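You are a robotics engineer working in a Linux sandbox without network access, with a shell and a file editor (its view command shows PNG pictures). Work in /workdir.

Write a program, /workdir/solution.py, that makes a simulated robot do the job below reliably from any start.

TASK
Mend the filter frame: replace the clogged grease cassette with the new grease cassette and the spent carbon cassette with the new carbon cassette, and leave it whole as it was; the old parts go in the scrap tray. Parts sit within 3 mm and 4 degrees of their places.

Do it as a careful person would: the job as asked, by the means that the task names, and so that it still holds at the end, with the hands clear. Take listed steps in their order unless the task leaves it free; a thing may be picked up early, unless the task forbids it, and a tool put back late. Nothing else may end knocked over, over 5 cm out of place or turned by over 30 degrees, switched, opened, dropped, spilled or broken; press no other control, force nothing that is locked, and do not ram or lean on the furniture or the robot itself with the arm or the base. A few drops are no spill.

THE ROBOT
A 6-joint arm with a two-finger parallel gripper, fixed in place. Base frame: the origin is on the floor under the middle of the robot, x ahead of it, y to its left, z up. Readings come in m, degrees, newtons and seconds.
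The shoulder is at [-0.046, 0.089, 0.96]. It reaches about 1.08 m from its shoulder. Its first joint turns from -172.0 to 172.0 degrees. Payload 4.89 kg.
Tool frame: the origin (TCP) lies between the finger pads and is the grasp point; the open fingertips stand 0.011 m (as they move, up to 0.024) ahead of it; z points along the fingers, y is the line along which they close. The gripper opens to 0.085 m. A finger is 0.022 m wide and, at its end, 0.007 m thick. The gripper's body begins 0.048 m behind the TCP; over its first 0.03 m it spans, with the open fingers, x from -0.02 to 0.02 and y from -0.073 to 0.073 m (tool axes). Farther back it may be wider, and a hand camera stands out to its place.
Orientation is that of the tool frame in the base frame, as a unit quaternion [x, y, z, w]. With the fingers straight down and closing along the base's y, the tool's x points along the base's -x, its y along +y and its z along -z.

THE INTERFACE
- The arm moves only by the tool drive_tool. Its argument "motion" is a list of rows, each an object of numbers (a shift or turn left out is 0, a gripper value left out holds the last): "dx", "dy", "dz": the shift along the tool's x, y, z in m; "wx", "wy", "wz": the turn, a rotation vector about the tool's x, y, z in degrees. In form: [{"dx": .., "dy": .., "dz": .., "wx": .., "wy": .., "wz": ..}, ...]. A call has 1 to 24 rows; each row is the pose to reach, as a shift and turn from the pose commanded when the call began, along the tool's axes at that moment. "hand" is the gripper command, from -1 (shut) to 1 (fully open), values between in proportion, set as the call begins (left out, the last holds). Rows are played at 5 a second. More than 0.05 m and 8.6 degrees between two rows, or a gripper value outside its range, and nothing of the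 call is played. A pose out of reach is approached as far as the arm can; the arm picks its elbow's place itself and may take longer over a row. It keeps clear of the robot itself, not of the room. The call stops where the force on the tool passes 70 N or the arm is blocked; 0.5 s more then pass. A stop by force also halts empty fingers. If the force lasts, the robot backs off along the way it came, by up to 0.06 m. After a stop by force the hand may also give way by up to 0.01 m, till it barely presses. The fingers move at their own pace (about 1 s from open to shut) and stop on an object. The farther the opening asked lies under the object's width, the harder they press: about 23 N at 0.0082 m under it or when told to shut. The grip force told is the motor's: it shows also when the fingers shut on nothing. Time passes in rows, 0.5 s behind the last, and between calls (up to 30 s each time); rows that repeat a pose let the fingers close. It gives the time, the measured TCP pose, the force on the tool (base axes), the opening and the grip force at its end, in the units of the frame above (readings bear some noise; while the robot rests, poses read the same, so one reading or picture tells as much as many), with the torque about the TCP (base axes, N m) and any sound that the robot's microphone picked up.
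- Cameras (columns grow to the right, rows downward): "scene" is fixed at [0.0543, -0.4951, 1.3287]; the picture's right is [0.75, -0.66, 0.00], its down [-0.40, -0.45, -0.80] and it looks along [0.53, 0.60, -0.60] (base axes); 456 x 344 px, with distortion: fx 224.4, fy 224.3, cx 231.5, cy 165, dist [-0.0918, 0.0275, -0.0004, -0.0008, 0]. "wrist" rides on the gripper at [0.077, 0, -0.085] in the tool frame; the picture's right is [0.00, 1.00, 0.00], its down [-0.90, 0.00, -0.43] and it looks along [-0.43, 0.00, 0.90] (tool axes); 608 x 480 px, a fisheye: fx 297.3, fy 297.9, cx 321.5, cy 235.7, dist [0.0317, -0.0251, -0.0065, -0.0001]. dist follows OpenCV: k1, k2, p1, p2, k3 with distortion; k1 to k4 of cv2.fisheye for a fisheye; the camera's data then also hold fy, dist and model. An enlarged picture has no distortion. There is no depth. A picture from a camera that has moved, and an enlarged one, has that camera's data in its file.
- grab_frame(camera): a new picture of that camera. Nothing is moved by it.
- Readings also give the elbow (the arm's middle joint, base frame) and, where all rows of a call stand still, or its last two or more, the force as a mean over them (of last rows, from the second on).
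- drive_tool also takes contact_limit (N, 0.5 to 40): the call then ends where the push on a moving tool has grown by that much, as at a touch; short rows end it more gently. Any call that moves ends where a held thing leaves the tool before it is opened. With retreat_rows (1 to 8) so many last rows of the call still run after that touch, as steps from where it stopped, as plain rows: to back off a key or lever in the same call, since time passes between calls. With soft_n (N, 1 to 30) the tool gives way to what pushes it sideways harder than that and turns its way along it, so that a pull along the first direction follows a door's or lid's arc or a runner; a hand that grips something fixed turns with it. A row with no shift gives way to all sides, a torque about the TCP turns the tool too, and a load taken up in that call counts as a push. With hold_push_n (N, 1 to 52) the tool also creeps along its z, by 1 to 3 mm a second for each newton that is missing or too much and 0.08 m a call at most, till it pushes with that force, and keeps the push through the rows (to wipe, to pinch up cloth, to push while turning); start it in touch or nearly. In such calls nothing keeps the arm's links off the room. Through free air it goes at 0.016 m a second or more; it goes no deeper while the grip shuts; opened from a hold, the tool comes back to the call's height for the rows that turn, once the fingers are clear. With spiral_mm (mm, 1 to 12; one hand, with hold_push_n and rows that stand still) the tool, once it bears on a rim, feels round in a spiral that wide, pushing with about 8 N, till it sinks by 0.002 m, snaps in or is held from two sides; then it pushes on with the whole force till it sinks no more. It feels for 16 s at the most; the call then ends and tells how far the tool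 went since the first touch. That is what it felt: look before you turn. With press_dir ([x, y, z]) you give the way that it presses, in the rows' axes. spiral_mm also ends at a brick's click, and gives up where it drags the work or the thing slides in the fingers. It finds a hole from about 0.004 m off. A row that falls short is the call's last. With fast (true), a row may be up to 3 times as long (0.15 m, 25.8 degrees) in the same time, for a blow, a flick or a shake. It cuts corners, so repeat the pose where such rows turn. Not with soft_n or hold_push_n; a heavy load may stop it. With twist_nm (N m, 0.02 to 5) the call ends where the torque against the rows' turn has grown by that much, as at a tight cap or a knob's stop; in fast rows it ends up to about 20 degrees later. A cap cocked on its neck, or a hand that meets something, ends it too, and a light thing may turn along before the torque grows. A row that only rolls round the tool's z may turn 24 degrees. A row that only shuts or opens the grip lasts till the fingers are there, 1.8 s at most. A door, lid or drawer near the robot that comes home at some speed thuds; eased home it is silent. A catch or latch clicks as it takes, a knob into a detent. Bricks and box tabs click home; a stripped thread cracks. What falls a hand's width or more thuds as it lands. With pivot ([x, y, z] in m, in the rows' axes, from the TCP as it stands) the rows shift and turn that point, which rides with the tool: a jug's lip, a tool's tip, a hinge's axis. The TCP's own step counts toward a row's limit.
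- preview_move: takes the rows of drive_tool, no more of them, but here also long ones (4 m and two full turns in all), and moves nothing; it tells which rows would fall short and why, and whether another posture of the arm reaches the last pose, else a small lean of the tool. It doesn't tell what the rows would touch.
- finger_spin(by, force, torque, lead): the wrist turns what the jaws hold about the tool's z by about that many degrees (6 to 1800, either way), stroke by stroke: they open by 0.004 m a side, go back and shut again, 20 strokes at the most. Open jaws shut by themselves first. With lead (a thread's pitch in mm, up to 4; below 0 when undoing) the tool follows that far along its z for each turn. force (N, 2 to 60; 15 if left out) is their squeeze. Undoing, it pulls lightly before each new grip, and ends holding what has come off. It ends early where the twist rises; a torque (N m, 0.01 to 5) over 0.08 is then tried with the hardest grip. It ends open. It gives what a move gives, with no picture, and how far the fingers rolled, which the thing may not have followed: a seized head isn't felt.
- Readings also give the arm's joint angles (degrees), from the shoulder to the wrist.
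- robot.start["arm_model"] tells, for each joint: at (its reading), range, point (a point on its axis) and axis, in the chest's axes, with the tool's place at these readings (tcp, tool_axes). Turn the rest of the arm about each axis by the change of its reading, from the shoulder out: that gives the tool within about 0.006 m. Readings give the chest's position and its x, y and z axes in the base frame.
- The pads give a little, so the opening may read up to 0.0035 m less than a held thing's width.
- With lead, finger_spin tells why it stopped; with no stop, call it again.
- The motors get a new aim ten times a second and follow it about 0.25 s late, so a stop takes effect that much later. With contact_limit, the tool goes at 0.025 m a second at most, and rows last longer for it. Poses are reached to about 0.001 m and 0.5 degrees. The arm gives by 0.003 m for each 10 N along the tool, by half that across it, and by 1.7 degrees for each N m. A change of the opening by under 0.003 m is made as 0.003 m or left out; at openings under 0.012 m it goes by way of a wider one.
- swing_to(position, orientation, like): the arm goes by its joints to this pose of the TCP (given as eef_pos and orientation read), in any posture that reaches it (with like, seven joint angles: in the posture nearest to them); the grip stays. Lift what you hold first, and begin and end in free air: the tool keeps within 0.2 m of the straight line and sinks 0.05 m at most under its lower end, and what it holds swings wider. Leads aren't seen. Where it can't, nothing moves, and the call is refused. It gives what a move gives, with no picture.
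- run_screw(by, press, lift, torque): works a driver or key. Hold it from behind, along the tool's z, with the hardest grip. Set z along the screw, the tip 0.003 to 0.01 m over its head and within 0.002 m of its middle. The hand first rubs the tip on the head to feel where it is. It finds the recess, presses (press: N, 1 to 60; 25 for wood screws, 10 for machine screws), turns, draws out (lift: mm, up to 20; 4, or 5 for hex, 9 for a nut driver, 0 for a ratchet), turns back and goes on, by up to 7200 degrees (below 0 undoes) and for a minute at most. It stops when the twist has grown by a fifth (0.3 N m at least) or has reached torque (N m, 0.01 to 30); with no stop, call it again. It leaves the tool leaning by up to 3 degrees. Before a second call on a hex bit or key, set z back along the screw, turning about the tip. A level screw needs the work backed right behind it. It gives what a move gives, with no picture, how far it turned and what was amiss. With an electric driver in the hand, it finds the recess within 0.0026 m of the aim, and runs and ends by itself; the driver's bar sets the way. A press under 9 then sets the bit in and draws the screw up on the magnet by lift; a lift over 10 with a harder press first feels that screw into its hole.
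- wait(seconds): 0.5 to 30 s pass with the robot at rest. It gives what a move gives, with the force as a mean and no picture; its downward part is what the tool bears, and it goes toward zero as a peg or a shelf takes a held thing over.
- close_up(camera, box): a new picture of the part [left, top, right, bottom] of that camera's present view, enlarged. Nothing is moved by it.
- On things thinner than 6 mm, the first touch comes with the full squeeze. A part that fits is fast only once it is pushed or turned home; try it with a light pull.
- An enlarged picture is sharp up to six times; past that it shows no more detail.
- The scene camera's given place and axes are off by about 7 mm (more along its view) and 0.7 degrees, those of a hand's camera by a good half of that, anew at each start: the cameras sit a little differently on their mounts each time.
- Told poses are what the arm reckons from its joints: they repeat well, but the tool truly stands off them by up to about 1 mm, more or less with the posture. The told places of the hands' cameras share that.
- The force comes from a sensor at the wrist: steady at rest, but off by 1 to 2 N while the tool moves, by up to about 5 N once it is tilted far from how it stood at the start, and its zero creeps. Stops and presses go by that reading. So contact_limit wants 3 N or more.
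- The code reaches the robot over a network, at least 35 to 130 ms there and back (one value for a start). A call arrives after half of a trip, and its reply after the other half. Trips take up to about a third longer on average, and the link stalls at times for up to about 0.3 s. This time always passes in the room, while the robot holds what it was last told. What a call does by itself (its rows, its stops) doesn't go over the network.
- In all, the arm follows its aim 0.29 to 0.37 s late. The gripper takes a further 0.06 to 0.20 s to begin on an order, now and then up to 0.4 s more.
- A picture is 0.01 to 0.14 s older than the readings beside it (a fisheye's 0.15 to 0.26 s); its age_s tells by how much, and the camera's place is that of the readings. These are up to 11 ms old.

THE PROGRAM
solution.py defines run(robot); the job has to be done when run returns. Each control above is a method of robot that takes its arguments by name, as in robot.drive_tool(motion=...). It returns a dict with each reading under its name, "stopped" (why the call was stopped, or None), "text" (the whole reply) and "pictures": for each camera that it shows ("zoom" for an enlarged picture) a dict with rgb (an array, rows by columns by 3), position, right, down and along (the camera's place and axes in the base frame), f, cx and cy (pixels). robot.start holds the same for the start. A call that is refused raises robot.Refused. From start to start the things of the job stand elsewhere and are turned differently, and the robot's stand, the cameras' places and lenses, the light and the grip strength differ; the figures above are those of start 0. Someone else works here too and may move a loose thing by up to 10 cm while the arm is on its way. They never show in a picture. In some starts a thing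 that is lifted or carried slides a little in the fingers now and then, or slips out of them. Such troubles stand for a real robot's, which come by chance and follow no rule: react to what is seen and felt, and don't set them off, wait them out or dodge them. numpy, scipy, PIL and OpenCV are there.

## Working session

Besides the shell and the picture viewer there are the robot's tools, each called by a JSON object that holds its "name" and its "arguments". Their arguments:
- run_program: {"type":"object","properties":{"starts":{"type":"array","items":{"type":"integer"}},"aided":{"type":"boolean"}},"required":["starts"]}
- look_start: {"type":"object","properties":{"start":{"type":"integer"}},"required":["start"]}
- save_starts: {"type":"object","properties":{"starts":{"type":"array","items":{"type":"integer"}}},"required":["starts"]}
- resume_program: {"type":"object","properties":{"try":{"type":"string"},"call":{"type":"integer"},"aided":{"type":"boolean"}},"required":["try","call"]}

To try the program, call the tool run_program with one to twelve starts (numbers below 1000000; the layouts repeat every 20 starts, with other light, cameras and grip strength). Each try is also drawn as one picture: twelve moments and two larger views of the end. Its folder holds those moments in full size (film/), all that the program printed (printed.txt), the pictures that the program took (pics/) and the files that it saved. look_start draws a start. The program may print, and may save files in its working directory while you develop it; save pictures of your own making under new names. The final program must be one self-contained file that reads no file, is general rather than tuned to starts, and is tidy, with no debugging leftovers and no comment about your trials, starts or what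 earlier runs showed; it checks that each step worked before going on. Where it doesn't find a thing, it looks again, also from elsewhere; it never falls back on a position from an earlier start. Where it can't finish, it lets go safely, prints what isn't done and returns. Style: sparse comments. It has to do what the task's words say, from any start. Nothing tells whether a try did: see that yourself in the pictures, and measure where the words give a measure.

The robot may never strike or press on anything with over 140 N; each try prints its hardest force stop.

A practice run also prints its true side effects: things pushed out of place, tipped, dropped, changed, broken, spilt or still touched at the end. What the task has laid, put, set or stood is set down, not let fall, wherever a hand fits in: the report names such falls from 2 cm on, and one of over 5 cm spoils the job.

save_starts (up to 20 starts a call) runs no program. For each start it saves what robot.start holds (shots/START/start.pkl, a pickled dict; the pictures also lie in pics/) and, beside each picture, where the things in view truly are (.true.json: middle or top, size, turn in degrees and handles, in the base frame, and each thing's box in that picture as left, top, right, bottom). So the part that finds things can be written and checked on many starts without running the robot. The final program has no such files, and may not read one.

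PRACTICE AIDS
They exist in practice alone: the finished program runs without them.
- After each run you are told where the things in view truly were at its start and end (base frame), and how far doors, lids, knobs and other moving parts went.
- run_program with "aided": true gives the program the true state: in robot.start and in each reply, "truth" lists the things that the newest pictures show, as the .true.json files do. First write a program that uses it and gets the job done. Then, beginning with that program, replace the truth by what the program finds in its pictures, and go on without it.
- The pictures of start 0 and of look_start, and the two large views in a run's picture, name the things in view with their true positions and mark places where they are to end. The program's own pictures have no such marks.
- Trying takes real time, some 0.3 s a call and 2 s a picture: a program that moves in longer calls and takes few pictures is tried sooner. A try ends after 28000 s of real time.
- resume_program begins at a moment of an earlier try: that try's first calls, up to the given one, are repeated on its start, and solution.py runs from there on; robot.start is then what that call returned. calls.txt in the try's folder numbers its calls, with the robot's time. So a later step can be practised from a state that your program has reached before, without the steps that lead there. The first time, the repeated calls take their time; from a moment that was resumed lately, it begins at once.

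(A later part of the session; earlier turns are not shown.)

```bash
cd /workdir/dev; cat vision.py
```

```text
"""Mends the filter frame: strips it, scraps the two old cassettes and rebuilds it with the new ones."""
from contextlib import suppress
from itertools import product

import cv2
import numpy as np
from scipy.optimize import least_squares
from scipy.spatial.transform import Rotation

MM = 0.001
EX, EY, EZ = np.eye(3)


# ---------------------------------------------------------------- poses (4 x 4, metres and degrees)

def pose(p=(0, 0, 0), yaw=0.0, pitch=0.0, roll=0.0):
    T = np.eye(4)
    T[:3, :3] = Rotation.from_euler('ZYX', [yaw, pitch, roll], degrees=True).as_matrix()
    T[:3, 3] = p
    return T


def inv(T):
    return np.linalg.inv(T)


def apply(T, P):
    return np.asarray(P) @ T[:3, :3].T + T[:3, 3]


def yaw_of(T):
    return np.degrees(np.arctan2(-T[0, 1], T[1, 1]))


def tilt_of(T):
    return np.degrees(np.arccos(min(1.0, abs(T[2, 2]))))


def wrap(angle, period=360.0):
    return (angle + period / 2) % period - period / 2


def twist(x):
    T = np.eye(4)
    T[:3, :3] = Rotation.from_rotvec(x[3:]).as_matrix()
    T[:3, 3] = x[:3]
    return T


def untwist(T):
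    return np.r_[T[:3, 3], Rotation.from_matrix(T[:3, :3]).as_rotvec()]


def spread(*mm_and_degrees):
    s = np.array(mm_and_degrees, float)
    return np.r_[s[:3] * MM, np.radians(s[3:])]


# ---------------------------------------------------------------- edge models of the parts

# Colour axes, and for each tone the axes along which a part may differ from what lies beside it.
AXES = np.array([[.33, .34, .33], [-.33, -.34, -.33], [-.7, 0, .7], [.7, 0, -.7], [.8, -.8, 0], [-1.5, 1.5, 0]], np.float32)
BRIGHT, DARK, BLUE, YELLOW, RED, GREEN, PALE, BLACK, ANY = range(9)
TONES = np.vstack([np.eye(6), [1, 0, 1, 0, 0, 0], [0, 1, 1, 0, 1, 0], [1, 1, 1, 1, 0, 0]]).astype(np.float32)
NONE, PAINT = -1, 1e6


class Shape:
    """Edge samples and solid boxes, given in mm: x to the frame's flap, y across, z up from the underside.

    A sample lies between a face and the side that looks outward. Its tone holds where it is a silhouette,
    its crease tone where the side shows too. Key samples serve the wide search."""

    def __init__(self):
        self.rows, self.solids = [], []

    def edge(self, p, q, face, out, tone, crease=NONE, depth=0.0, radius=0.0, step=4.0, weight=1.0, key=False):
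        p, q = np.array(p, float), np.array(q, float)
        n = max(1, int(np.linalg.norm(q - p) / step + 0.4))
        for s in (np.arange(n) + 0.5) / n:
            self.rows.append(((p + s * (q - p)) * MM, face, out, tone, crease, depth * MM, radius * MM, weight, key))

    def line(self, p, q, out, tone, face=EZ, **kw):
        self.edge(p, q, face, out, tone, tone, PAINT, **kw)

    @staticmethod
    def sides(lo, hi, z, trim=1.0):
        for k in (0, 1):
            for corner, sign in ((lo, -1), (hi, 1)):
                p, q = np.array([lo[0] + trim, lo[1] + trim, z]), np.array([hi[0] - trim, hi[1] - trim, z])
                p[k] = q[k] = corner[k]
                yield p, q, np.eye(3)[k] * sign

    def solid(self, lo, hi, T=np.eye(4)):
        self.solids.append((inv(T), np.array(lo) * MM, np.array(hi) * MM))

    def slab(self, lo, hi, tone, crease=NONE, trim=1.0, **kw):
        self.solid(lo, hi)
        for p, q, out in self.sides(lo, hi, hi[2], trim):
            self.edge(p, q, EZ, out, tone, crease, hi[2] - lo[2], key=True, **kw)
        for p, q, out in self.sides(lo, hi, lo[2] + 1, trim):
            self.edge(p, q, out, -EZ, PALE if tone == BRIGHT else tone, weight=0.5, **kw)

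    def tab(self, lo, hi, tone, weight, standing=True, radius=2.0):
        self.solid(lo, hi)
        lo, hi = np.array(lo, float) + radius, np.array(hi, float) - radius
        faces = [(k, s) for k in range(3) for s in (-1, 1) if not (standing and (k, s) == (2, -1))]
        for i, a in faces:
            for j, b in faces:
                if i != j:
                    p, q = lo.copy(), hi.copy()
                    p[i] = q[i] = (hi if a > 0 else lo)[i]
                    p[j] = q[j] = (hi if b > 0 else lo)[j]
                    self.edge(p, q, np.eye(3)[i] * a, np.eye(3)[j] * b, tone, radius=radius, step=2.5, weight=weight,
                              key=(i, a) == (2, 1) and tone != ANY)

    def done(self, half_x, half_y, colour, lo, hi, z):
        """Closes the model with its footprint and a patch of its top that shows its colour."""
        self.points, self.face, self.out, self.tone, self.crease, self.depth, self.radius, self.weight, self.key = (
            np.array(column) for column in zip(*self.rows))
        self.corners = np.array([[1, 1, 0], [1, -1, 0], [-1, -1, 0], [-1, 1, 0]]) * [half_x, half_y, 0] * MM
        self.colour = colour
        self.patch = np.array([(x, y, z) for x in np.linspace(lo[0], hi[0], 7) for y in np.linspace(lo[1], hi[1], 7)]) * MM
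        return self


def frame_shape():
    s = Shape()
    for sign in (-1, 1):
        s.solid((sign * 87 - 6, -133, 0), (sign * 87 + 6, 133, 21))
        s.solid((-93, sign * 127 - 6, 0), (93, sign * 127 + 6, 21))
        for y in (-103, -27, 27, 103):
            s.solid((sign * 87 - 5, y - 5.5, 21), (sign * 87 + 5, y + 5.5, 28))
    for p, q, out in s.sides((-93, -133), (93, 133), 21.1):
        if out[0] <= 0:
            s.edge(p, q, EZ, out, BRIGHT, BRIGHT, 21, key=True)
    for p, q, out in s.sides((-81, -121), (81, 121), 21.1):
        s.line(p, q, -out, BRIGHT, key=True)
    for i in range(4):
        for j in range(23):
            x, y = (i - 1.5) * 38.03 + 0.1, (j - 11) * 9.81 + 0.1
            for p, q, out in s.sides((x - 14.76, y - 2.5), (x + 14.76, y + 2.5), 3.9):
                s.line(p, q, out, DARK, step=24, weight=0.6)
    flap = pose((0.1021, 0, 0.0225), pitch=-70.1)
    s.solid((-3, -133, -2.5), (61.6, 133, 0), flap)
    for lo, hi, sign in (((0, -133.3), (61.6, 133.3), 1), ((12.2, -39.2), (38.9, 39.2), -1)):
        for p, q, out in s.sides(lo, hi, 0):
            if sign < 0 or out[0] >= 0:
                s.line(apply(flap, p * MM) / MM, apply(flap, q * MM) / MM, sign * flap[:3, :3] @ out, PALE,
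                       face=flap[:3, 2], weight=0.3)
    return s.done(93, 133, 'white', (-88, 126), (88, 128), 21.1)


def grease_shape(colour, tone, dots):
    s = Shape()
    s.slab((-63, -120, 0), (80, 120, 4.6), tone)
    s.slab((-80, -120, 0), (-60, 120, 15.7), tone, BRIGHT)
    s.rows = [r for r in s.rows if not (abs(r[0][0] + 63 * MM) < 1e-6 and abs(r[0][1]) < 119.5 * MM)]
    s.tab((-75.9, -13, 14), (-64, 13, 38), ANY, 0.3)
    for k in range(14):
        for start in range(-85 + 30 * (k % 2), 80, 60):
            a = np.array([start, 114 - 17.32 * k, 5.0])
            b = a + 20 * EX
            for p, step in ((a, (4, 0, 0)), (b, (2, -3.464, 0)), (a, (-2, -3.464, 0))):
                across = np.cross(step, EZ) / 4
                for dot in p + np.outer((1, 2, 3, 4), step):
                    if -53 < dot[0] < 74 and abs(dot[1]) < 112:
                        for sign in (-1, 1):
                            s.line(dot + sign * 1.1 * across, dot + sign * 1.1 * across, sign * across, dots, weight=0.5)
    return s.done(80, 120, colour, (-72, -108), (70, 108), 5)


def carbon_shape(colour, tone, detail):
    s = Shape()
    s.slab((-69, -120, 0), (69, 120, 7.3), tone)
    s.solid((-69, -9, 0), (69, 9, 11))
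    for p, q, out in s.sides((-69, -8.9), (69, 8.9), 11):
        s.edge(p, q, EZ, out, ANY, weight=detail)
    s.tab((-25, -4.8, 9), (25, 4.8, 31), ANY, detail)
    return s.done(69, 120, colour, (-58, -108), (58, 108), 7.4)


def grid_shape():
    s = Shape()
    s.slab((-69, -55, 0), (69, 55, 3), PALE)
    s.rows = [r for r in s.rows if r[2][2] >= 0]
    s.tab((-19.9, -4.9, 2), (19.9, 4.9, 21), BLUE, 1.5)
    xs, ys = np.arange(-4, 5) * 17.25, np.arange(-3.5, 4) * 15.68
    for i in range(8):
        for j in range(7):
            lo = max(xs[i] + 1.2, -64.8), max(ys[j] + 1.2, -50.8)
            hi = min(xs[i + 1] - 1.2, 64.8), min(ys[j + 1] - 1.2, 50.8)
            for p, q, out in s.sides(lo, hi, 3, trim=2):
                s.edge(p, q, EZ, -out, PALE, step=6, weight=0.7)
    return s.done(69, 55, 'blue', (-16, -1.5), (16, 1.5), 21.1)


def retainer_shape():
    s = Shape()
    for y in (-38, 38):
        s.solid((-92, y - 1, 1), (92, y + 1, 3))
        for sign in (-1, 1):
            s.line((-90, y, 2), (90, y, 2), sign * EY, ANY, radius=1.2, weight=0.6, key=True)
            s.line((sign * 91.5, y, 2), (sign * 91.5, y, 2), sign * EX, ANY)
    s.tab((-5.9, -23.8, 29.7), (5.9, 23.8, 41.8), RED, 2.0, standing=False)
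    return s.done(92, 40, 'red', (-2, -19), (2, 19), 41.9)


def tray_shape():
    s = Shape()
    s.slab((-190, -145, 0), (190, 145, 40), GREEN, trim=20, step=8)
    s.solids = []
    for sign in (-1, 1):
        s.solid((sign * 188 - 2, -145, 0), (sign * 188 + 2, 145, 40))
        s.solid((-190, sign * 143 - 2, 0), (190, sign * 143 + 2, 40))
    return s.done(190, 145, 'green', (-170, -125), (170, 125), 4)


def hand_shape(width):
    s = Shape()
    w = width / MM / 2
    back = 13 * (w / 42.5) ** 3
    for sign in (-1, 1):
        for x, y0, y1, z in ((13, w - 1.5, w + 9, 25.5 - back), (15, w - 1.5, w + 13, 6 - back),
                             (19, w - 1.5, w + 32, -22 - back / 2), (20, 0.6 * w, 54 + w / 2, -40), (20, 0, 75, -53)):
            y0, y1 = sorted((sign * y0, sign * y1))
            s.solid((-x, y0, -100), (x, y1, z))
    return s


# ---------------------------------------------------------------- pictures and pose fitting

class View:
    """A wrist picture; mount is the shared correction to the told place of the camera."""

    def __init__(self, pic, tool, width, mount):
        self.pic, self.tool, self.mount = pic, tool, mount
        self.hand = (hand_shape(width), tool)
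        self.told = np.eye(4)
        self.told[:3] = np.array([pic['right'], pic['down'], pic['along'], pic['position']]).T
        self.told[:3, :3] = Rotation.from_matrix(self.told[:3, :3]).as_matrix()
        self.image = cv2.GaussianBlur(np.asarray(pic['rgb'], np.float32), (0, 0), 0.6)

    @property
    def camera(self):
        return self.told @ self.mount

    def project(self, P):
        pic, q = self.pic, apply(inv(self.camera), P)
        r = np.hypot(q[..., 0], q[..., 1]) + 1e-12
        t = np.arctan2(r, q[..., 2])
        k, t2 = pic['dist'], np.minimum(t, 1.2) ** 2
        d = t * (1 + t2 * (k[0] + t2 * (k[1] + t2 * (k[2] + t2 * k[3]))))
        uv = q[..., :2] * (d / r)[..., None] * [pic['f'], pic['fy']] + [pic['cx'], pic['cy']]
        h, w = self.image.shape[:2]
        return uv, (t < 1.05) & (uv[..., 0] > 3) & (uv[..., 0] < w - 4) & (uv[..., 1] > 3) & (uv[..., 1] < h - 4)

    def sample(self, uv):
        uv = uv.astype(np.float32)
        return cv2.remap(self.image, uv[..., 0], uv[..., 1], cv2.INTER_CUBIC, borderMode=cv2.BORDER_REPLICATE)

    def hidden(self, P, bodies):
        hit = np.zeros(P.shape[:-1], bool)
        for shape, T in bodies:
            to_body = inv(T)
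            for local, lo, hi in shape.solids:
                M = local @ to_body
                eye = apply(M, self.camera[:3, 3])
                ray = apply(M, P) - eye + 1e-12
                a, b = (lo - eye) / ray, (hi - eye) / ray
                near, far = np.minimum(a, b).max(-1), np.maximum(a, b).min(-1)
                hit |= (near < far) & (near < 1) & (far > 0)
        return hit

    def plan(self, xs, ys, z, bodies=()):
        """The plane at height z seen from straight above, and where it shows."""
        P = np.stack(np.broadcast_arrays(xs[:, None], ys[None], z), -1)
        uv, inside = self.project(P)
        hidden = self.hidden(P[::2, ::2], [self.hand, *bodies]).repeat(2, 0).repeat(2, 1)[:len(xs), :len(ys)]
        return self.sample(uv), inside & ~hidden


class Contour:
    """The visible edge samples of a posed shape in one view, with the edge strength across each."""

    def __init__(self, view, shape, T, others, reach):
        P, A, B = apply(T, shape.points), shape.face @ T[:3, :3].T, shape.out @ T[:3, :3].T
        v = view.camera[:3, 3] - P
        dist = np.linalg.norm(v, axis=1)
        v /= dist[:, None]
        a, b = (A * v).sum(1), (B * v).sum(1)
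        side_shows = (b > 0) & (shape.depth < PAINT * MM)
        wide = (shape.crease != NONE) & (shape.depth * b * view.pic['f'] / dist > 3.5)
        m = (a[:, None] * B - b[:, None] * A) / (np.hypot(a, b)[:, None] + 1e-9)
        P = P + m * shape.radius[:, None]
        uv, inside = view.project(P)
        i = np.flatnonzero(inside & (a > 0.02) & (~side_shows | wide))
        P, m, v, uv = P[i], m[i], v[i], uv[i]
        seen = ~view.hidden(P + 0.3 * MM * m + 1.5 * MM * v, [(shape, T)])
        seen &= ~view.hidden(P + 2.5 * MM * v + 1.2 * MM * np.array([m, -m]), [view.hand, *others]).any(0)
        i, P, m, uv = i[seen], P[seen], m[seen], uv[seen]
        D = np.stack([view.project(P + 1e-5 * e)[0] - uv for e in (EX, EY, EZ)], -1) / 1e-5
        along = np.einsum('nij,nj->ni', D, np.cross(A[i], B[i]))
        along /= np.linalg.norm(along, axis=1, keepdims=True) + 1e-9
        n = along[:, ::-1] * [1, -1]
        n *= np.sign(np.einsum('ni,nij,nj->n', n, D, m))[:, None]
        self.index, self.points, self.uv, self.weight = i, P, uv, shape.weight[i]
        self.crosswise = np.abs(shape.out[i, 1] + shape.face[i, 1]) > 0.7
        self.gain = np.einsum('ni,nij->nj', n, D)
        steps = np.arange(-reach - 0.5, reach + 0.6, 0.5)
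        self.steps = steps[1:-1]
        s = self.strength = np.zeros((len(i), len(self.steps)), np.float32)
        if len(i):
            line = uv[:, None] + steps[:, None] * n[:, None]
            profile = sum(view.sample(line + k * along[:, None]) for k in (-0.8, 0, 0.8)) / 3
            tone = TONES[np.where(side_shows[i], shape.crease[i], shape.tone[i])]
            s[:] = (((profile[:, :-2] - profile[:, 2:]) @ AXES.T) * tone[:, None]).max(-1).clip(0)
        top = np.zeros(s.shape, bool)
        top[:, 1:-1] = (s[:, 1:-1] >= s[:, :-2]) & (s[:, 1:-1] > s[:, 2:]) & (s[:, 1:-1] > 2)
        self.peaks = top * s / (s + 7)

    def jacobian(self, anchor):
        """Pixels that each sample moves across its edge for a twist of the body about the anchor."""
        R = anchor[:3, :3]
        return np.hstack([self.gain @ R, np.cross(self.points - anchor[:3, 3], self.gain) @ R])

    def match(self, width):
        s = self.strength
        k = (self.peaks * s ** 0.5 * np.exp(-0.5 * (self.steps / width) ** 2)).argmax(1).clip(1, len(self.steps) - 2)
        rows = np.arange(len(k))
        left, mid, right = (s[rows, k + d] for d in (-1, 0, 1))
        offset = self.steps[k] + ((left - right) / np.minimum(left - 2 * mid + right, -1e-6) / 4).clip(-0.25, 0.25)
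        return offset, self.peaks[rows, k] / (1 + (offset / (0.7 * width)) ** 4)


def scatter(contours, anchor, sigma, rng):
    """The twist within about 2.5 sigma that puts most samples on edges, by a narrowing random search."""
    J = np.vstack([c.jacobian(anchor) for c in contours])
    peaks, weight = np.vstack([c.peaks for c in contours]), np.concatenate([c.weight for c in contours])
    keep = np.argsort(rng.exponential(size=len(weight)) / weight)[:350]
    J, peaks = J[keep].astype(np.float32), peaks[keep] * weight[keep, None] ** 0.5
    rows, last = np.arange(len(keep)), peaks.shape[1] - 1
    scale = np.maximum(np.sqrt((J ** 2).mean(0)), 1e-6)
    x = rng.uniform(-2.5, 2.5, (6000, 6)) * sigma
    x[:1500] *= rng.uniform(0, 1, (1500, 1))
    for width in (5.0, 3.0, 2.0, 1.5):
        soft = peaks.copy()
        for d in range(1, int(2 * width)):
            fade = 1 - d / (2 * width)
            soft[:, d:] = np.maximum(soft[:, d:], fade * peaks[:, :-d])
            soft[:, :-d] = np.maximum(soft[:, :-d], fade * peaks[:, d:])
        soft[:, [0, -1]] = 0
        k = (2 * x.astype(np.float32) @ J.T + last / 2 + 0.5).clip(0, last).astype(int)
        score = soft[rows, k].mean(1) * np.exp(-0.004 * ((x / sigma) ** 2).sum(1))
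        best = x[np.argsort(-score)[:60]]
        x = np.vstack([best, best.repeat(50, 0) + rng.normal(size=(3000, 6)) * np.minimum(0.25 * width / scale, 0.5 * sigma)])
    return best[0]


def fit(views, shape, T, others, sigma, anchor=None):
    """Refines a pose that is uncertain by sigma about the anchor. Returns it with its quality, 0 to 1."""
    anchor = T if anchor is None else anchor
    local, x = inv(anchor) @ T, np.zeros(6)
    rng = np.random.default_rng(0)

    def contours(reach):
        return [Contour(view, shape, anchor @ twist(x) @ local, others, reach) for view in views]

    for part in (1.0, 0.3):
        found = contours(40 if part == 1 else 14)
        if sum(len(c.points) for c in found) < 20:
            return T, 0.0
        x = untwist(twist(x) @ twist(scatter(found, anchor @ twist(x), sigma * part, rng)))
    for width in (2.5, 1.8, 1.4, 1.2):
        H, g = np.diag(4 / sigma ** 2), -4 * x / sigma ** 2
        found = contours(5)
        for c in found:
            (r, w), J = c.match(width), c.jacobian(anchor @ twist(x))
            H, g = H + J.T @ (J * (w * c.weight)[:, None]), g + J.T @ (w * c.weight * r)
        x = untwist(twist(x) @ twist(np.linalg.solve(H, g)))
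    found = contours(3)
    w, weight, crosswise = (np.concatenate(a) for a in zip(*[(c.match(1.6)[1], c.weight, c.crosswise) for c in found]))
    quality = min((w * weight)[k].sum() / (weight[k].sum() + 2) for k in (crosswise, ~crosswise))
    return anchor @ twist(x) @ local, quality


def sweep(view, shape, centre, radius, others=(), count=6):
    """Level poses within a radius of the centre at which the shape's key edges show, best first."""
    cell, pad = 2.5 * MM, int(np.abs(shape.corners).sum(1).max() / (2.5 * MM)) + 2
    n = int(radius / cell)
    xs, ys = (c + np.arange(-n - pad, n + pad + 1) * cell for c in centre[:2])
    key = np.flatnonzero(shape.key)
    key = key[np.argsort(np.random.default_rng(0).exponential(size=len(key)) / shape.weight[key])[:100]]
    P = shape.points[key] + shape.out[key] * shape.radius[key, None]
    levels = np.round(P[:, 2] / (8 * MM)).astype(int)
    facing = np.degrees(np.arctan2(shape.out[key, 1], shape.out[key, 0]))
    maps = {}
    for level in set(levels):
        image, shows = view.plan(xs, ys, centre[2] + P[levels == level, 2].mean(), others)
        shows = cv2.erode(shows.astype(np.uint8), np.ones((3, 3))) > 0
        gx, gy = (cv2.Sobel(image, cv2.CV_32F, *d, scale=0.25) @ AXES.T for d in ((0, 1), (1, 0)))
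        for tone in set(shape.tone[key][levels == level]):
            ux, uy = gx[..., TONES[tone] > 0], gy[..., TONES[tone] > 0]
            for k in range(16):
                c, s = np.cos(k * np.pi / 8), np.sin(k * np.pi / 8)
                r = (-(ux * c + uy * s) - 1.2 * np.abs(uy * c - ux * s)).max(-1).clip(0)
                r = cv2.GaussianBlur(cv2.dilate(r / (r + 12), np.ones((3, 3))), (3, 3), 0.7)
                maps[level, tone, k] = np.where(shows, r, 0.2).astype(np.float32)
    best, best_yaw = np.zeros((2, 2 * n + 1, 2 * n + 1), np.float32)
    for yaw in np.arange(-180, 180, 3.0):
        total = np.zeros_like(best)
        at = np.round(apply(pose(yaw=yaw), P)[:, :2] / cell).astype(int) + pad
        for (i, j), level, tone, angle in zip(at, levels, shape.tone[key], facing + yaw):
            total += maps[level, tone, int(round(angle / 22.5)) % 16][i:i + 2 * n + 1, j:j + 2 * n + 1]
        best_yaw[total > best] = yaw
        best = np.maximum(best, total)
    found = []
    for _ in range(count):
        i, j = np.unravel_index(best.argmax(), best.shape)
        found.append(pose((xs[i + pad], ys[j + pad], centre[2]), best_yaw[i, j]))
        best[max(0, i - 6):i + 7, max(0, j - 6):j + 7] = 0
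    return found


def colour_share(view, shape, T, others):
    """How much of the shape's patch shows its colour; a hidden patch tells nothing against it."""
    P = apply(T, shape.patch)
    uv, inside = view.project(P)
    seen = inside & ~view.hidden(P + MM * EZ, [view.hand, (shape, T), *others])
    if seen.sum() < 8:
        return 1.0
    r, g, b = view.sample(uv[seen][None])[0].T.clip(1)
    light = g / np.percentile(view.image[..., 1], 92)
    plain = (b > 0.73 * g) & (r > 0.84 * g) & (b < 1.35 * r)
    return {'red': r > 1.55 * g, 'blue': b > 1.3 * r, 'green': r < 0.88 * g, 'yellow': b < 0.78 * g,
            'white': plain & (light > 0.55), 'grey': plain, 'black': plain & (light < 0.65)}[shape.colour].mean()


def calibrate(views, sightings):
    """Corrects the camera's mount so that the sightings of one level body agree, and returns its pose."""
    relative = [inv(view.camera) @ T for view, T in zip(views, sightings)]

    def unpack(x):
        return twist(x[:6]), pose(sightings[0][:3, 3] + x[6:9], yaw_of(sightings[0]) + x[9])

    def misfit(x):
        mount, body = unpack(x)
        errors = [untwist(inv(body) @ view.told @ mount @ C) / spread(0.3, 0.3, 0.4, 0.2, 0.2, 0.1)
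                  for view, C in zip(views, relative)]
        return np.r_[np.ravel(errors), x[:6] / spread(4, 4, 6, 0.6, 0.6, 0.6)]

    views[0].mount[:], body = unpack(least_squares(misfit, np.zeros(10), loss='soft_l1', x_scale='jac').x)
    return body


def bare_table(views, xs, ys, z):
    """Where two views agree on the grain of a surface at height z and show no edge on it."""
    def blur(image, sigma):
        return cv2.GaussianBlur(image, (0, 0), sigma)

    bare, grain = True, []
    for view in views:
        image, shows = view.plan(xs, ys, z)
        image = blur(np.log(image.clip(0) + 10), 1)
        bare &= shows & (np.hypot(*np.gradient(image, axis=(0, 1))).max(-1) < 0.09)
        grain.append((image - blur(image, 3)).mean(-1).clip(-0.03, 0.03))
    a, b = grain
    return bare & (blur(a * b, 4) > 0.3 * blur(a * a + b * b, 4) + 5e-6)
```

```bash
cd /workdir/dev; cat spy.py; cat drop.py; cat resume.py; cat summ.py; cat rep.py; cat run.sh; ls /workdir /workdir/*/ | head -80
```

```text
# ================= development only
import pickle as _pickle, time as _time, traceback as _tb
_log = None
_st = dict(n=0, pic=0, truth=None, job=None, t=0, depth=0)
def _f(T):
    if T is None: return 'None'
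    e = Rotation.from_matrix(T[:3, :3]).as_euler('ZYX', degrees=True)
    return '[%.1f %.1f %.1f y%.2f p%.2f r%.2f]' % (*(T[:3, 3] * 1000), *e)
def _L(*a):
    print('  ' * _st['depth'] + ' '.join(str(x) for x in a), file=_log, flush=True)
class _Spy:
    def __init__(s, r): s.r = r; s.start = r.start; s.Refused = r.Refused
    def __getattr__(s, k):
        def call(**kw):
            _st['n'] += 1
            rep = getattr(s.r, k)(**kw)
            if k == 'drive_tool':
                _st['t'] = rep['t']
                _L('#%d drive' % _st['n'], len(kw['motion']), {a: b for a, b in kw.items() if a != 'motion'} or '', 't', rep['t'], rep['eef_pos'], 'F', rep['force'], 'T', rep['wrist_torque'], 'w', rep['width'], rep['gripper_force'], rep.get('heard', ''), (rep['stopped'] or '')[:150])
            if k == 'grab_frame':
                _st['truth'] = rep.get('truth')
            if k == 'preview_move' and 'short' in rep['text']: _L('preview', rep['text'][:160])
            return rep
        return call
_look = Arm.look
def _look2(s):
    v = _look(s); _st['pic'] += 1
    job = _st['job']
    _pickle.dump(dict(pic=v.pic, p=v.tool[:3, 3], R=v.tool[:3, :3], w=s.width, truth=_st['truth'], mount=s.mount.copy(), top=job.bench.top,
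                      things={t.name: (t.pose, getattr(t.host, 'name', 'arm' if t.host else None)) for t in job.bench.known()}), open('v%03d.pkl' % _st['pic'], 'wb'))
    _L('#%d picture v%03d' % (_st['n'], _st['pic']), _f(v.tool))
    return v
Arm.look = _look2
def _true(thing):
    key = {'grid': 'backing grid', 'retainer': 'wire retainer'}.get(thing.name.split()[-1], thing.name)
    c = [t for t in _st['truth'] or [] if t['name'] == key]
    if not c or thing.local is None: return ''
    t = min(c, key=lambda t: np.linalg.norm(np.array(t['centre'][:2]) - thing.pose[:2, 3]))
    return 'TRUE %s y%s tilt %s z%s' % (t['centre'][:2], wrap(t['yaw'] + 90), t['tilt'], t['foot_top_z'][0])
_fit = fit
def fit(views, shape, T, others, sigma, anchor=None):
    U, q = _fit(views, shape, T, others, sigma, anchor)
    _st['q'] = q
    if not _st.get('quiet'): _L('fit', shape.colour, 'q %.2f' % q, 'd', (untwist(inv(T) @ U) / spread(1, 1, 1, 1, 1, 1)).round(1), _f(U))
    return U, q
_match = Bench.match
def _match2(s, view, thing, T, sigma):
    U, q = _match(s, view, thing, T, sigma)
    if _st.get('quiet'):
        if _st['q'] > 0.33: _L('cand', 'q %.2f/%.2f' % (q, _st['q']), _f(U))
    elif q != _st['q']: _L('REJECTED colour/twin')
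    return U, q
Bench.match = _match2
def _wrap(cls, name):
    f = getattr(cls, name)
    def g(s, *a, **k):
        things = [x for x in a if isinstance(x, Thing)]
        brief = name in ('track', 'track_held', 'in_seat')
        if not brief: _L('>', name, *[t.name for t in things])
        t0 = _time.process_time(); _st['depth'] += not brief
        if name == 'search': _st['quiet'] = True
        try:
            r = f(s, *a, **k)
        except Exception as e:
            _L('!!', type(e).__name__, e); raise
        finally:
            _st['depth'] -= not brief
            if name == 'search': _st['quiet'] = False
        if name == 'in_seat' and np.linalg.norm(a[1][:3, 3] - s.frame.pose[:3, 3]) < 0.12: _L('GAP', things[0].name, r, _f(inv(s.frame.pose @ things[0].seat) @ a[1]))
        if name in ('track', 'track_held', 'search'): _L(name, things[0].name, r, _f(things[0].pose) if things[0].local is not None else '', _true(things[0]), '%.1fs' % (_time.process_time() - t0))
        return r
    setattr(cls, name, g)
for _n in ('track', 'track_held', 'search', 'in_seat'): _wrap(Bench, _n)
for _n in ('hunt', 'survey', 'find_parking', 'fetch', 'release', 'park', 'scrap', 'lay_in', 'clip_in', 'insert', 'is_fast', 'let_go', 'inspect'):
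    if hasattr(Job, _n): _wrap(Job, _n)
_init = Job.__init__
def _init2(s, robot):
    _st['job'] = s; _init(s, robot)
Job.__init__ = _init2
_persist = Job.persist
def _persist2(s, *a):
    b = s.bench
    _st['step'] = _st.get('step', -1) + 1
    _L('STEP', _st['step'], 'call', _st['n'])
    _pickle.dump(dict(call=_st['n'], step=_st['step'], pic=_st['pic'], aim=s.arm.aim, mount=s.arm.mount, top=b.top, table=None if b.table is None else (b.table[:, 0, 0], b.table[0, :, 1], b.table[0, 0, 2]), free=b.free, clutter=b.clutter,
        things={t.name: (getattr(t.host, 'name', None), 'seat' if t.local is getattr(t, 'seat', 0) else t.local) for t in b.things}), open('state%02d.pkl' % _st['step'], 'wb'))
    return _persist(s, *a)
Job.persist = _persist2
_steps = Job.steps
_RESUME = None
def _steps2(s):
    steps = _steps(s)
    if _RESUME:
        import base64, zlib
        d = _pickle.loads(zlib.decompress(base64.b64decode(_RESUME))); b = s.bench
        by = {t.name: t for t in b.things}
        for t in b.things:
            h, l = d['things'][t.name]; t.host = by.get(h); t.local = t.seat if isinstance(l, str) else l
        b.top, b.free, b.clutter = d['top'], d['free'], d['clutter']
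        if d['table']: b.table = np.stack(np.broadcast_arrays(d['table'][0][:, None], d['table'][1][None], d['table'][2]), -1)
        s.arm.aim = d['aim']; s.arm.mount[:] = d['mount']
        _st.update(n=d['call'], step=d['step'] - 1, pic=d['pic'])
        steps = steps[d['step']:]
    return steps[:_ONLY]
_ONLY = None
Job.steps = _steps2
_run = run
def run(robot):
    global _log
    _log = open('log.txt', 'w'); t0 = _time.time()
    try:
        _run(_Spy(robot))
    except Exception:
        _L(_tb.format_exc()); raise
    _L('END real %.0f s cpu %.0f s' % (_time.time() - t0, _time.process_time()))


_play = Arm.play
_drop = dict(rng=None, left=None, per={})
def _play2(s, poses, **options):
    job = _st['job']
    if _drop['rng'] is None: _drop['rng'] = np.random.default_rng(int(abs(s.pose[0, 3]) * 1e4) + _SEED)
    if s.gripping and job.held and len(poses) > 5 and _drop['per'].get(_st['step'], 0) < 2:
        rng = _drop['rng']
        lift = job.held.pose[2, 3] - job.bench.top
        if rng.random() < _RATE and lift > 0.02 and s.force[2] > -5:
            _drop['per'][_st['step']] = _drop['per'].get(_st['step'], 0) + 1
            k = int(rng.integers(1, len(poses) - 2))
            if not _play(s, poses[:k], **options): return False
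            s.gripping = False
            _L('INJECT drop of', job.held.name, _f(job.held.pose))
            _play(s, [poses[k - 1]] + list(poses[k - 1:k + 1]), hand=-0.45)
            s.width = 0
            raise Setback('slipped out of the fingers')
    return _play(s, poses, **options)
Arm.play = _play2
_SEED, _RATE = 0, 0.25
import sys,pickle,base64,zlib,subprocess
raw=open(f'/workdir/runs/{sys.argv[1]}/state{int(sys.argv[2]):02d}.pkl','rb').read()
open('/tmp/res.py','w').write('_RESUME = %r\n_ONLY = %s\n' % (base64.b64encode(zlib.compress(raw)).decode(), sys.argv[3] if len(sys.argv)>3 else None))
subprocess.run(['/workdir/dev/build.sh','/tmp/res.py']+sys.argv[4:])
print('call',pickle.loads(raw)['call'])
import sys,re,glob,collections
for d in sorted(glob.glob(f'/workdir/runs/{sys.argv[1]}*')):
    L=open(d+'/log.txt').read().split('\n'); q=collections.defaultdict(list); ev=[]; last=None; step=0; fmax=0
    for n,l in enumerate(L):
        l=l.strip()
        if l.startswith('STEP'): step=l.split()[1]
        m=re.match(r'fit (\w+) q ([\d.]+)',l)
        if m: last=float(m[2])
        m=re.match(r'(track_held|track) (.*) (True|False) \[',l)
        if m:
            k=('H:' if m[1]=='track_held' else '')+''.join(w[0:2] for w in m[2].replace('left ','').replace('right ','').split()[:2])
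            if m[3]=='True': q[k].append(last)
            else: ev.append(f'{step}:L{n+1} lost {m[1]} {m[2]} {last}')
        m=re.match(r'search (.*) False',l)
        if m: ev.append(f'{step}:L{n+1} NOTFOUND {m[1]}')
        if l.startswith('!!') and not L[n-1].strip().startswith('!!'): ev.append(f'{step}:L{n+1} {l[3:]}')
        if l.startswith('> insert'): ev.append('I'+step)
        if 'Traceback' in l: ev.append('TRACEBACK')
        m=re.search(r' F \[(.*?)\]',l)
        if m: fmax=max(fmax,sum(float(x)**2 for x in m[1].split(','))**.5)
        if ' thud' in l: ev.append(f'{step}:L{n+1} thud')
    print(d.split('/')[-1], L[-2][:40], 'Fmax %.0f'%fmax, ' '.join(f'{k}={min(v):.2f}' for k,v in q.items()))
    print('   ', '; '.join(ev).replace(' cassette',''))
import sys; sys.path.insert(0,'/workdir/dev')
import pickle,time
from prog import *
def fmt(T):
    e=Rotation.from_matrix(T[:3,:3]).as_euler('ZYX',degrees=True)
    return '[%.1f %.1f %.1f y%.2f p%.2f r%.2f]'%(*(T[:3,3]*1000),*e)
class FakeArm(Arm):
    def __init__(s,T): s.pose=T
def load(run,n):
    d=pickle.load(open(f'/workdir/runs/{run}/v{n:03d}.pkl','rb')); T=np.eye(4); T[:3,:3]=d['R']; T[:3,3]=d['p']
    v=View(d['pic'],T,d['w'],d['mount']); v.truth=d['truth']
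    b=Bench(); b.top=d['top']; b.by={t.name:t for t in b.things}; hosts=dict(b.by,arm=FakeArm(T))
    for t in b.things:
        if t.name in d['things']:
            P,h=d['things'][t.name]; t.host=hosts.get(h); t.local=P if t.host is None else inv(t.host.pose)@P
    return v,b
def draw(view,bodies,scale=2,only=None):
    im=cv2.resize(np.asarray(view.pic['rgb'])[:,:,::-1],None,fx=scale,fy=scale,interpolation=cv2.INTER_CUBIC)
    for k,(s,T) in enumerate(bodies):
        if only is not None and s is not only: continue
        c=Contour(view,s,T,bodies[:k]+bodies[k+1:],3)
        r,w=c.match(1.5)
        for uv,ri,wi in zip(c.uv,r,w):
            col=(255,255,0) if wi>0.3 and abs(ri)<1 else (0,200,255) if wi>0 and abs(ri)<1 else (0,0,255)
            cv2.circle(im,tuple(np.round(((uv+.5)*scale-.5)*16).astype(int)),20,col,-1,cv2.LINE_AA,4)
    return im
#!/bin/bash
cd /workdir/dev; PYTHONPATH=/workdir/dev:$PYTHONPATH python3 "$@"
/workdir:
dev
lay.py
pics
runs
shots
solution.py
start0

/workdir/dev/:
arm.py
arm_v1.py
base.py
build.sh
cal17.pkl
cam.py
dots.pkl
drop.py
e1.py
e2.py
e3.py
e4.py
job.py
job_v1.py
job_v2.py
learn.py
learned.pkl
mos.py
prog.py
rep.py
resume.py
run.sh
s1.py
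s2.py
s3.py
s4.py
shapes_p.py
spy.py
summ.py
t1.py
t2.py
t3.py
t4.py
t5.py
t6.py
t7.py
t8.py
t9.py
tools.py
vision.py
vision_old.py

/workdir/pics/:
all_scene.png
all_wrist.png
m1.png
m2.png
m3.png

/workdir/runs/:
002_start1
003_start17
004_start17
005_start17
006_start17
007_start0
007_start1
007_start10
007_start11
007_start2
007_start3
007_start4
007_start5
007_start6
007_start7
007_start8
007_start9
008_start1
008_start3
009_start1
```

View /workdir/start0/pics/000_scene.png

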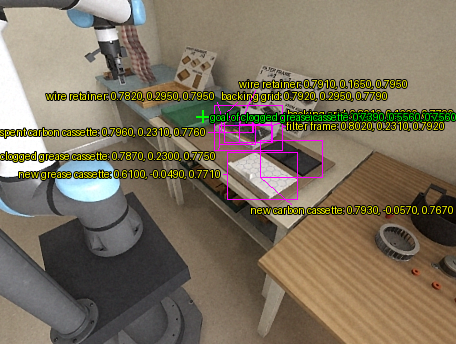

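```bash
cd /workdir/runs; ls -d 02*; python3 ../dev/summ.py 022; grep -n "STEP" 022_start4/log.txt; tail -30 022_start4/log.txt | cut -c1-260
```

```text
020_start17
021_start2
021_start4
021_start5
021_start8
022_start10
022_start2
022_start4
022_start6
022_start10 END real 1441 s cpu 214 s Fmax 3 fifr=0.64 re=0.65 H:re=0.52 gr=0.49 H:gr=0.50 sctr=0.69 H:spca=0.63 spca=0.58 clgr=0.58 H:clgr=0.60 negr=0.80 H:negr=0.77 neca=0.67 H:neca=0.64
    3:L91 Setback slipped out of the fingers; 3:L143 Setback slipped out of the fingers; 4:L199 Setback slipped out of the fingers; 4:L258 Setback slipped out of the fingers; 5:L311 Setback slipped out of the fingers; 5:L344 Setback slipped out of the fingers; 8:L459 Setback slipped out of the fingers; 8:L497 Setback slipped out of the fingers; I9; I10; 10:L625 Setback slipped out of the fingers; I10; 10:L662 Setback slipped out of the fingers; I10; I11; 11:L750 Setback slipped out of the fingers; 11:L785 Setback slipped out of the fingers; I11; 12:L860 Setback slipped out of the fingers; I12; I13; 14:L968 Setback slipped out of the fingers; 14:L1016 Setback slipped out of the fingers; I14
022_start2 END real 581 s cpu 168 s Fmax 11 fifr=0.76 re=0.72 H:re=0.50
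    3:L146 Setback slipped out of the fingers; 4:L204 Setback slipped out of the fingers; 4:L232 lost track left retainer 0.39; 4:L284 Setback slipped out of the fingers; 5:L360 Setback slipped out of the fingers; 5:L399 Setback slipped out of the fingers; 5:L409 NOTFOUND right grid; 5:L415 NOTFOUND right grid; 5:L423 NOTFOUND right grid; 5:L424 Unfinished can't find the right grid
022_start4 END real 786 s cpu 137 s Fmax 11 fifr=0.72 re=0.56 H:re=0.53 H:gr=0.61 gr=0.70 sctr=0.68 H:spca=0.67 spca=0.57 H:clgr=0.59 clgr=0.54
    3:L150 Setback won't come free; 3:L189 Setback slipped out of the fingers; 3:L225 Setback didn't come to rest on the table; 3:L265 Setback slipped out of the fingers; 4:L339 Setback slipped out of the fingers; 6:L451 Setback slipped out of the fingers; 6:L486 thud; 6:L487 Setback slipped out of the fingers; 9:L622 Unfinished the new grease is out of reach
022_start6 END real 1489 s cpu 300 s Fmax 22 fifr=0.68 re=0.67 H:re=0.50 gr=0.60 H:gr=0.46 sctr=0.67 H:spca=0.58 spca=0.55 clgr=0.53 H:clgr=0.67 negr=0.72 H:negr=0.73 neca=0.68 H:neca=0.59
    3:L161 Setback won't come free; 3:L223 Setback slipped out of the fingers; 3:L257 Setback slipped out of the fingers; 4:L312 Setback slipped out of the fingers; 4:L366 Setback slipped out of the fingers; 5:L418 Setback slipped out of the fingers; 8:L542 Setback slipped out of the fingers; 8:L590 Setback slipped out of the fingers; I9; 9:L668 Setback slipped out of the fingers; I9; I10; 10:L758 Setback slipped out of the fingers; I10; I11; 11:L833 thud; 11:L834 Setback slipped out of the fingers; I11; I12; 13:L986 Setback slipped out of the fingers; I13; 13:L1043 thud; 13:L1044 Setback slipped out of the fingers; I13; I14
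1:STEP 0 call 0
39:STEP 1 call 12
125:STEP 2 call 16
131:STEP 3 call 20
325:STEP 4 call 130
408:STEP 5 call 165
430:STEP 6 call 183
555:STEP 7 call 244
585:STEP 8 call 266
614:STEP 9 call 287
    #276 drive 10 {'contact_limit': 6} t 544.9 [0.565, 0.2775, 0.7993] F [0.2, 0.0, -0.5] T [-0.01, 0.04, 0.0] w 0.0335 0.1  
    #277 drive 1 {'hand': -1.0} t 546.3 [0.565, 0.2775, 0.7993] F [0.3, 0.0, -0.1] T [-0.08, 0.02, 0.0] w 0.0119 38.0  
    #278 drive 7  t 548.4 [0.5646, 0.2774, 0.8154] F [0.3, -0.2, -1.2] T [0.04, 0.07, -0.01] w 0.0119 38.1  
    #279 drive 5  t 550.0 [0.565, 0.2779, 0.8343] F [0.4, -0.3, -1.5] T [0.03, 0.1, 0.0] w 0.0119 38.0  
  #280 drive 15  t 553.7 [0.6554, 0.6166, 0.8991] F [0.2, -0.6, -0.7] T [0.08, 0.05, -0.01] w 0.0119 37.8  
  #281 picture v049 [655.4 616.6 899.1 y90.89 p0.56 r-179.43]
  fit yellow q 0.59 d [ 0.5  0.  -0.1  0.1  0.3  0.2] [725.5 616.9 855.6 y0.92 p0.54 r-0.43]
  track_held clogged grease cassette True [725.5 616.9 855.6 y0.92 p0.54 r-0.43] TRUE [0.725, 0.617] y1.0 tilt 1 z0.854 0.2s
  #282 drive 13 {'contact_limit': 5} t 558.4 [0.6547, 0.6173, 0.8152] F [0.1, -0.8, -1.1] T [0.11, 0.06, -0.01] w 0.0119 37.9  
  #283 drive 15 {'contact_limit': 4} t 560.5 [0.656, 0.6179, 0.7994] F [0.6, 0.0, 0.3] T [0.23, -0.15, -0.01] w 0.0119 38.0  stopped in row 8: the force on the tool changed by as much as was asked; the commanded pose now lies on the row's line, as far along as
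  > release scrap tray
    #284 drive 1 {'hand': -0.2} t 561.8 [0.6552, 0.6162, 0.7994] F [0.0, -0.7, -0.1] T [0.1, 0.01, -0.02] w 0.034 0.1  
    #285 drive 11  t 564.6 [0.6555, 0.6175, 0.8846] F [-0.2, -0.4, -0.1] T [0.06, -0.02, 0.0] w 0.034 0.0  
  #286 drive 3  t 565.9 [0.6555, 0.6175, 0.8845] F [0.4, -0.4, -0.2] T [0.05, 0.06, -0.01] w 0.034 0.2  
  #287 picture v050 [655.5 617.5 884.5 y90.89 p0.64 r-179.35]
  fit yellow q 0.54 d [-1.5 -0.2 -0.   0.1 -0.  -0.1] [724.9 618.2 756.4 y0.95 p0.10 r-0.04]
  track clogged grease cassette True [724.9 618.2 756.4 y0.95 p0.10 r-0.04] TRUE [0.725, 0.618] y1.0 tilt 0 z0.756 0.2s
STEP 9 call 287
> lay_in new grease cassette
  preview would fall short: row 7 (row 7: joint 6 at its end (1 is at the shoulder); short by 0.022 m and 74.0 degrees; another posture of the arm reaches the last pose)
  preview would fall short: row 7 (row 7: joint 6 at its end (1 is at the shoulder); short by 0.015 m and 102.0 degrees; another posture of the arm reaches the last pose)
  preview would fall short: row 7 (row 7: joint 6 at its end (1 is at the shoulder); short by 0.022 m and 76.0 degrees; another posture of the arm reaches the last pose)
  preview would fall short: row 7 (row 7: joint 6 at its end (1 is at the shoulder); short by 0.015 m and 104.0 degrees; another posture of the arm reaches the last pose)
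  preview would fall short: row 7 (row 7: joint 6 at its end (1 is at the shoulder); short by 0.02 m and 68.0 degrees; another posture of the arm reaches the last pose)
  preview would fall short: row 7 (row 7: joint 6 at its end (1 is at the shoulder); short by 0.014 m and 96.0 degrees; another posture of the arm reaches the last pose)
  !! Unfinished the new grease cassette is out of reach
> let_go
  #297 drive 1 {'hand': -0.2} t 567.5 [0.6556, 0.6175, 0.8846] F [0.0, -0.4, -0.2] T [0.05, -0.01, -0.01] w 0.034 0.1  
  #298 drive 6  t 569.3 [0.6558, 0.6175, 0.9323] F [0.0, -0.3, -0.5] T [0.04, -0.01, -0.01] w 0.034 0.1  
END real 786 s cpu 137 s
```

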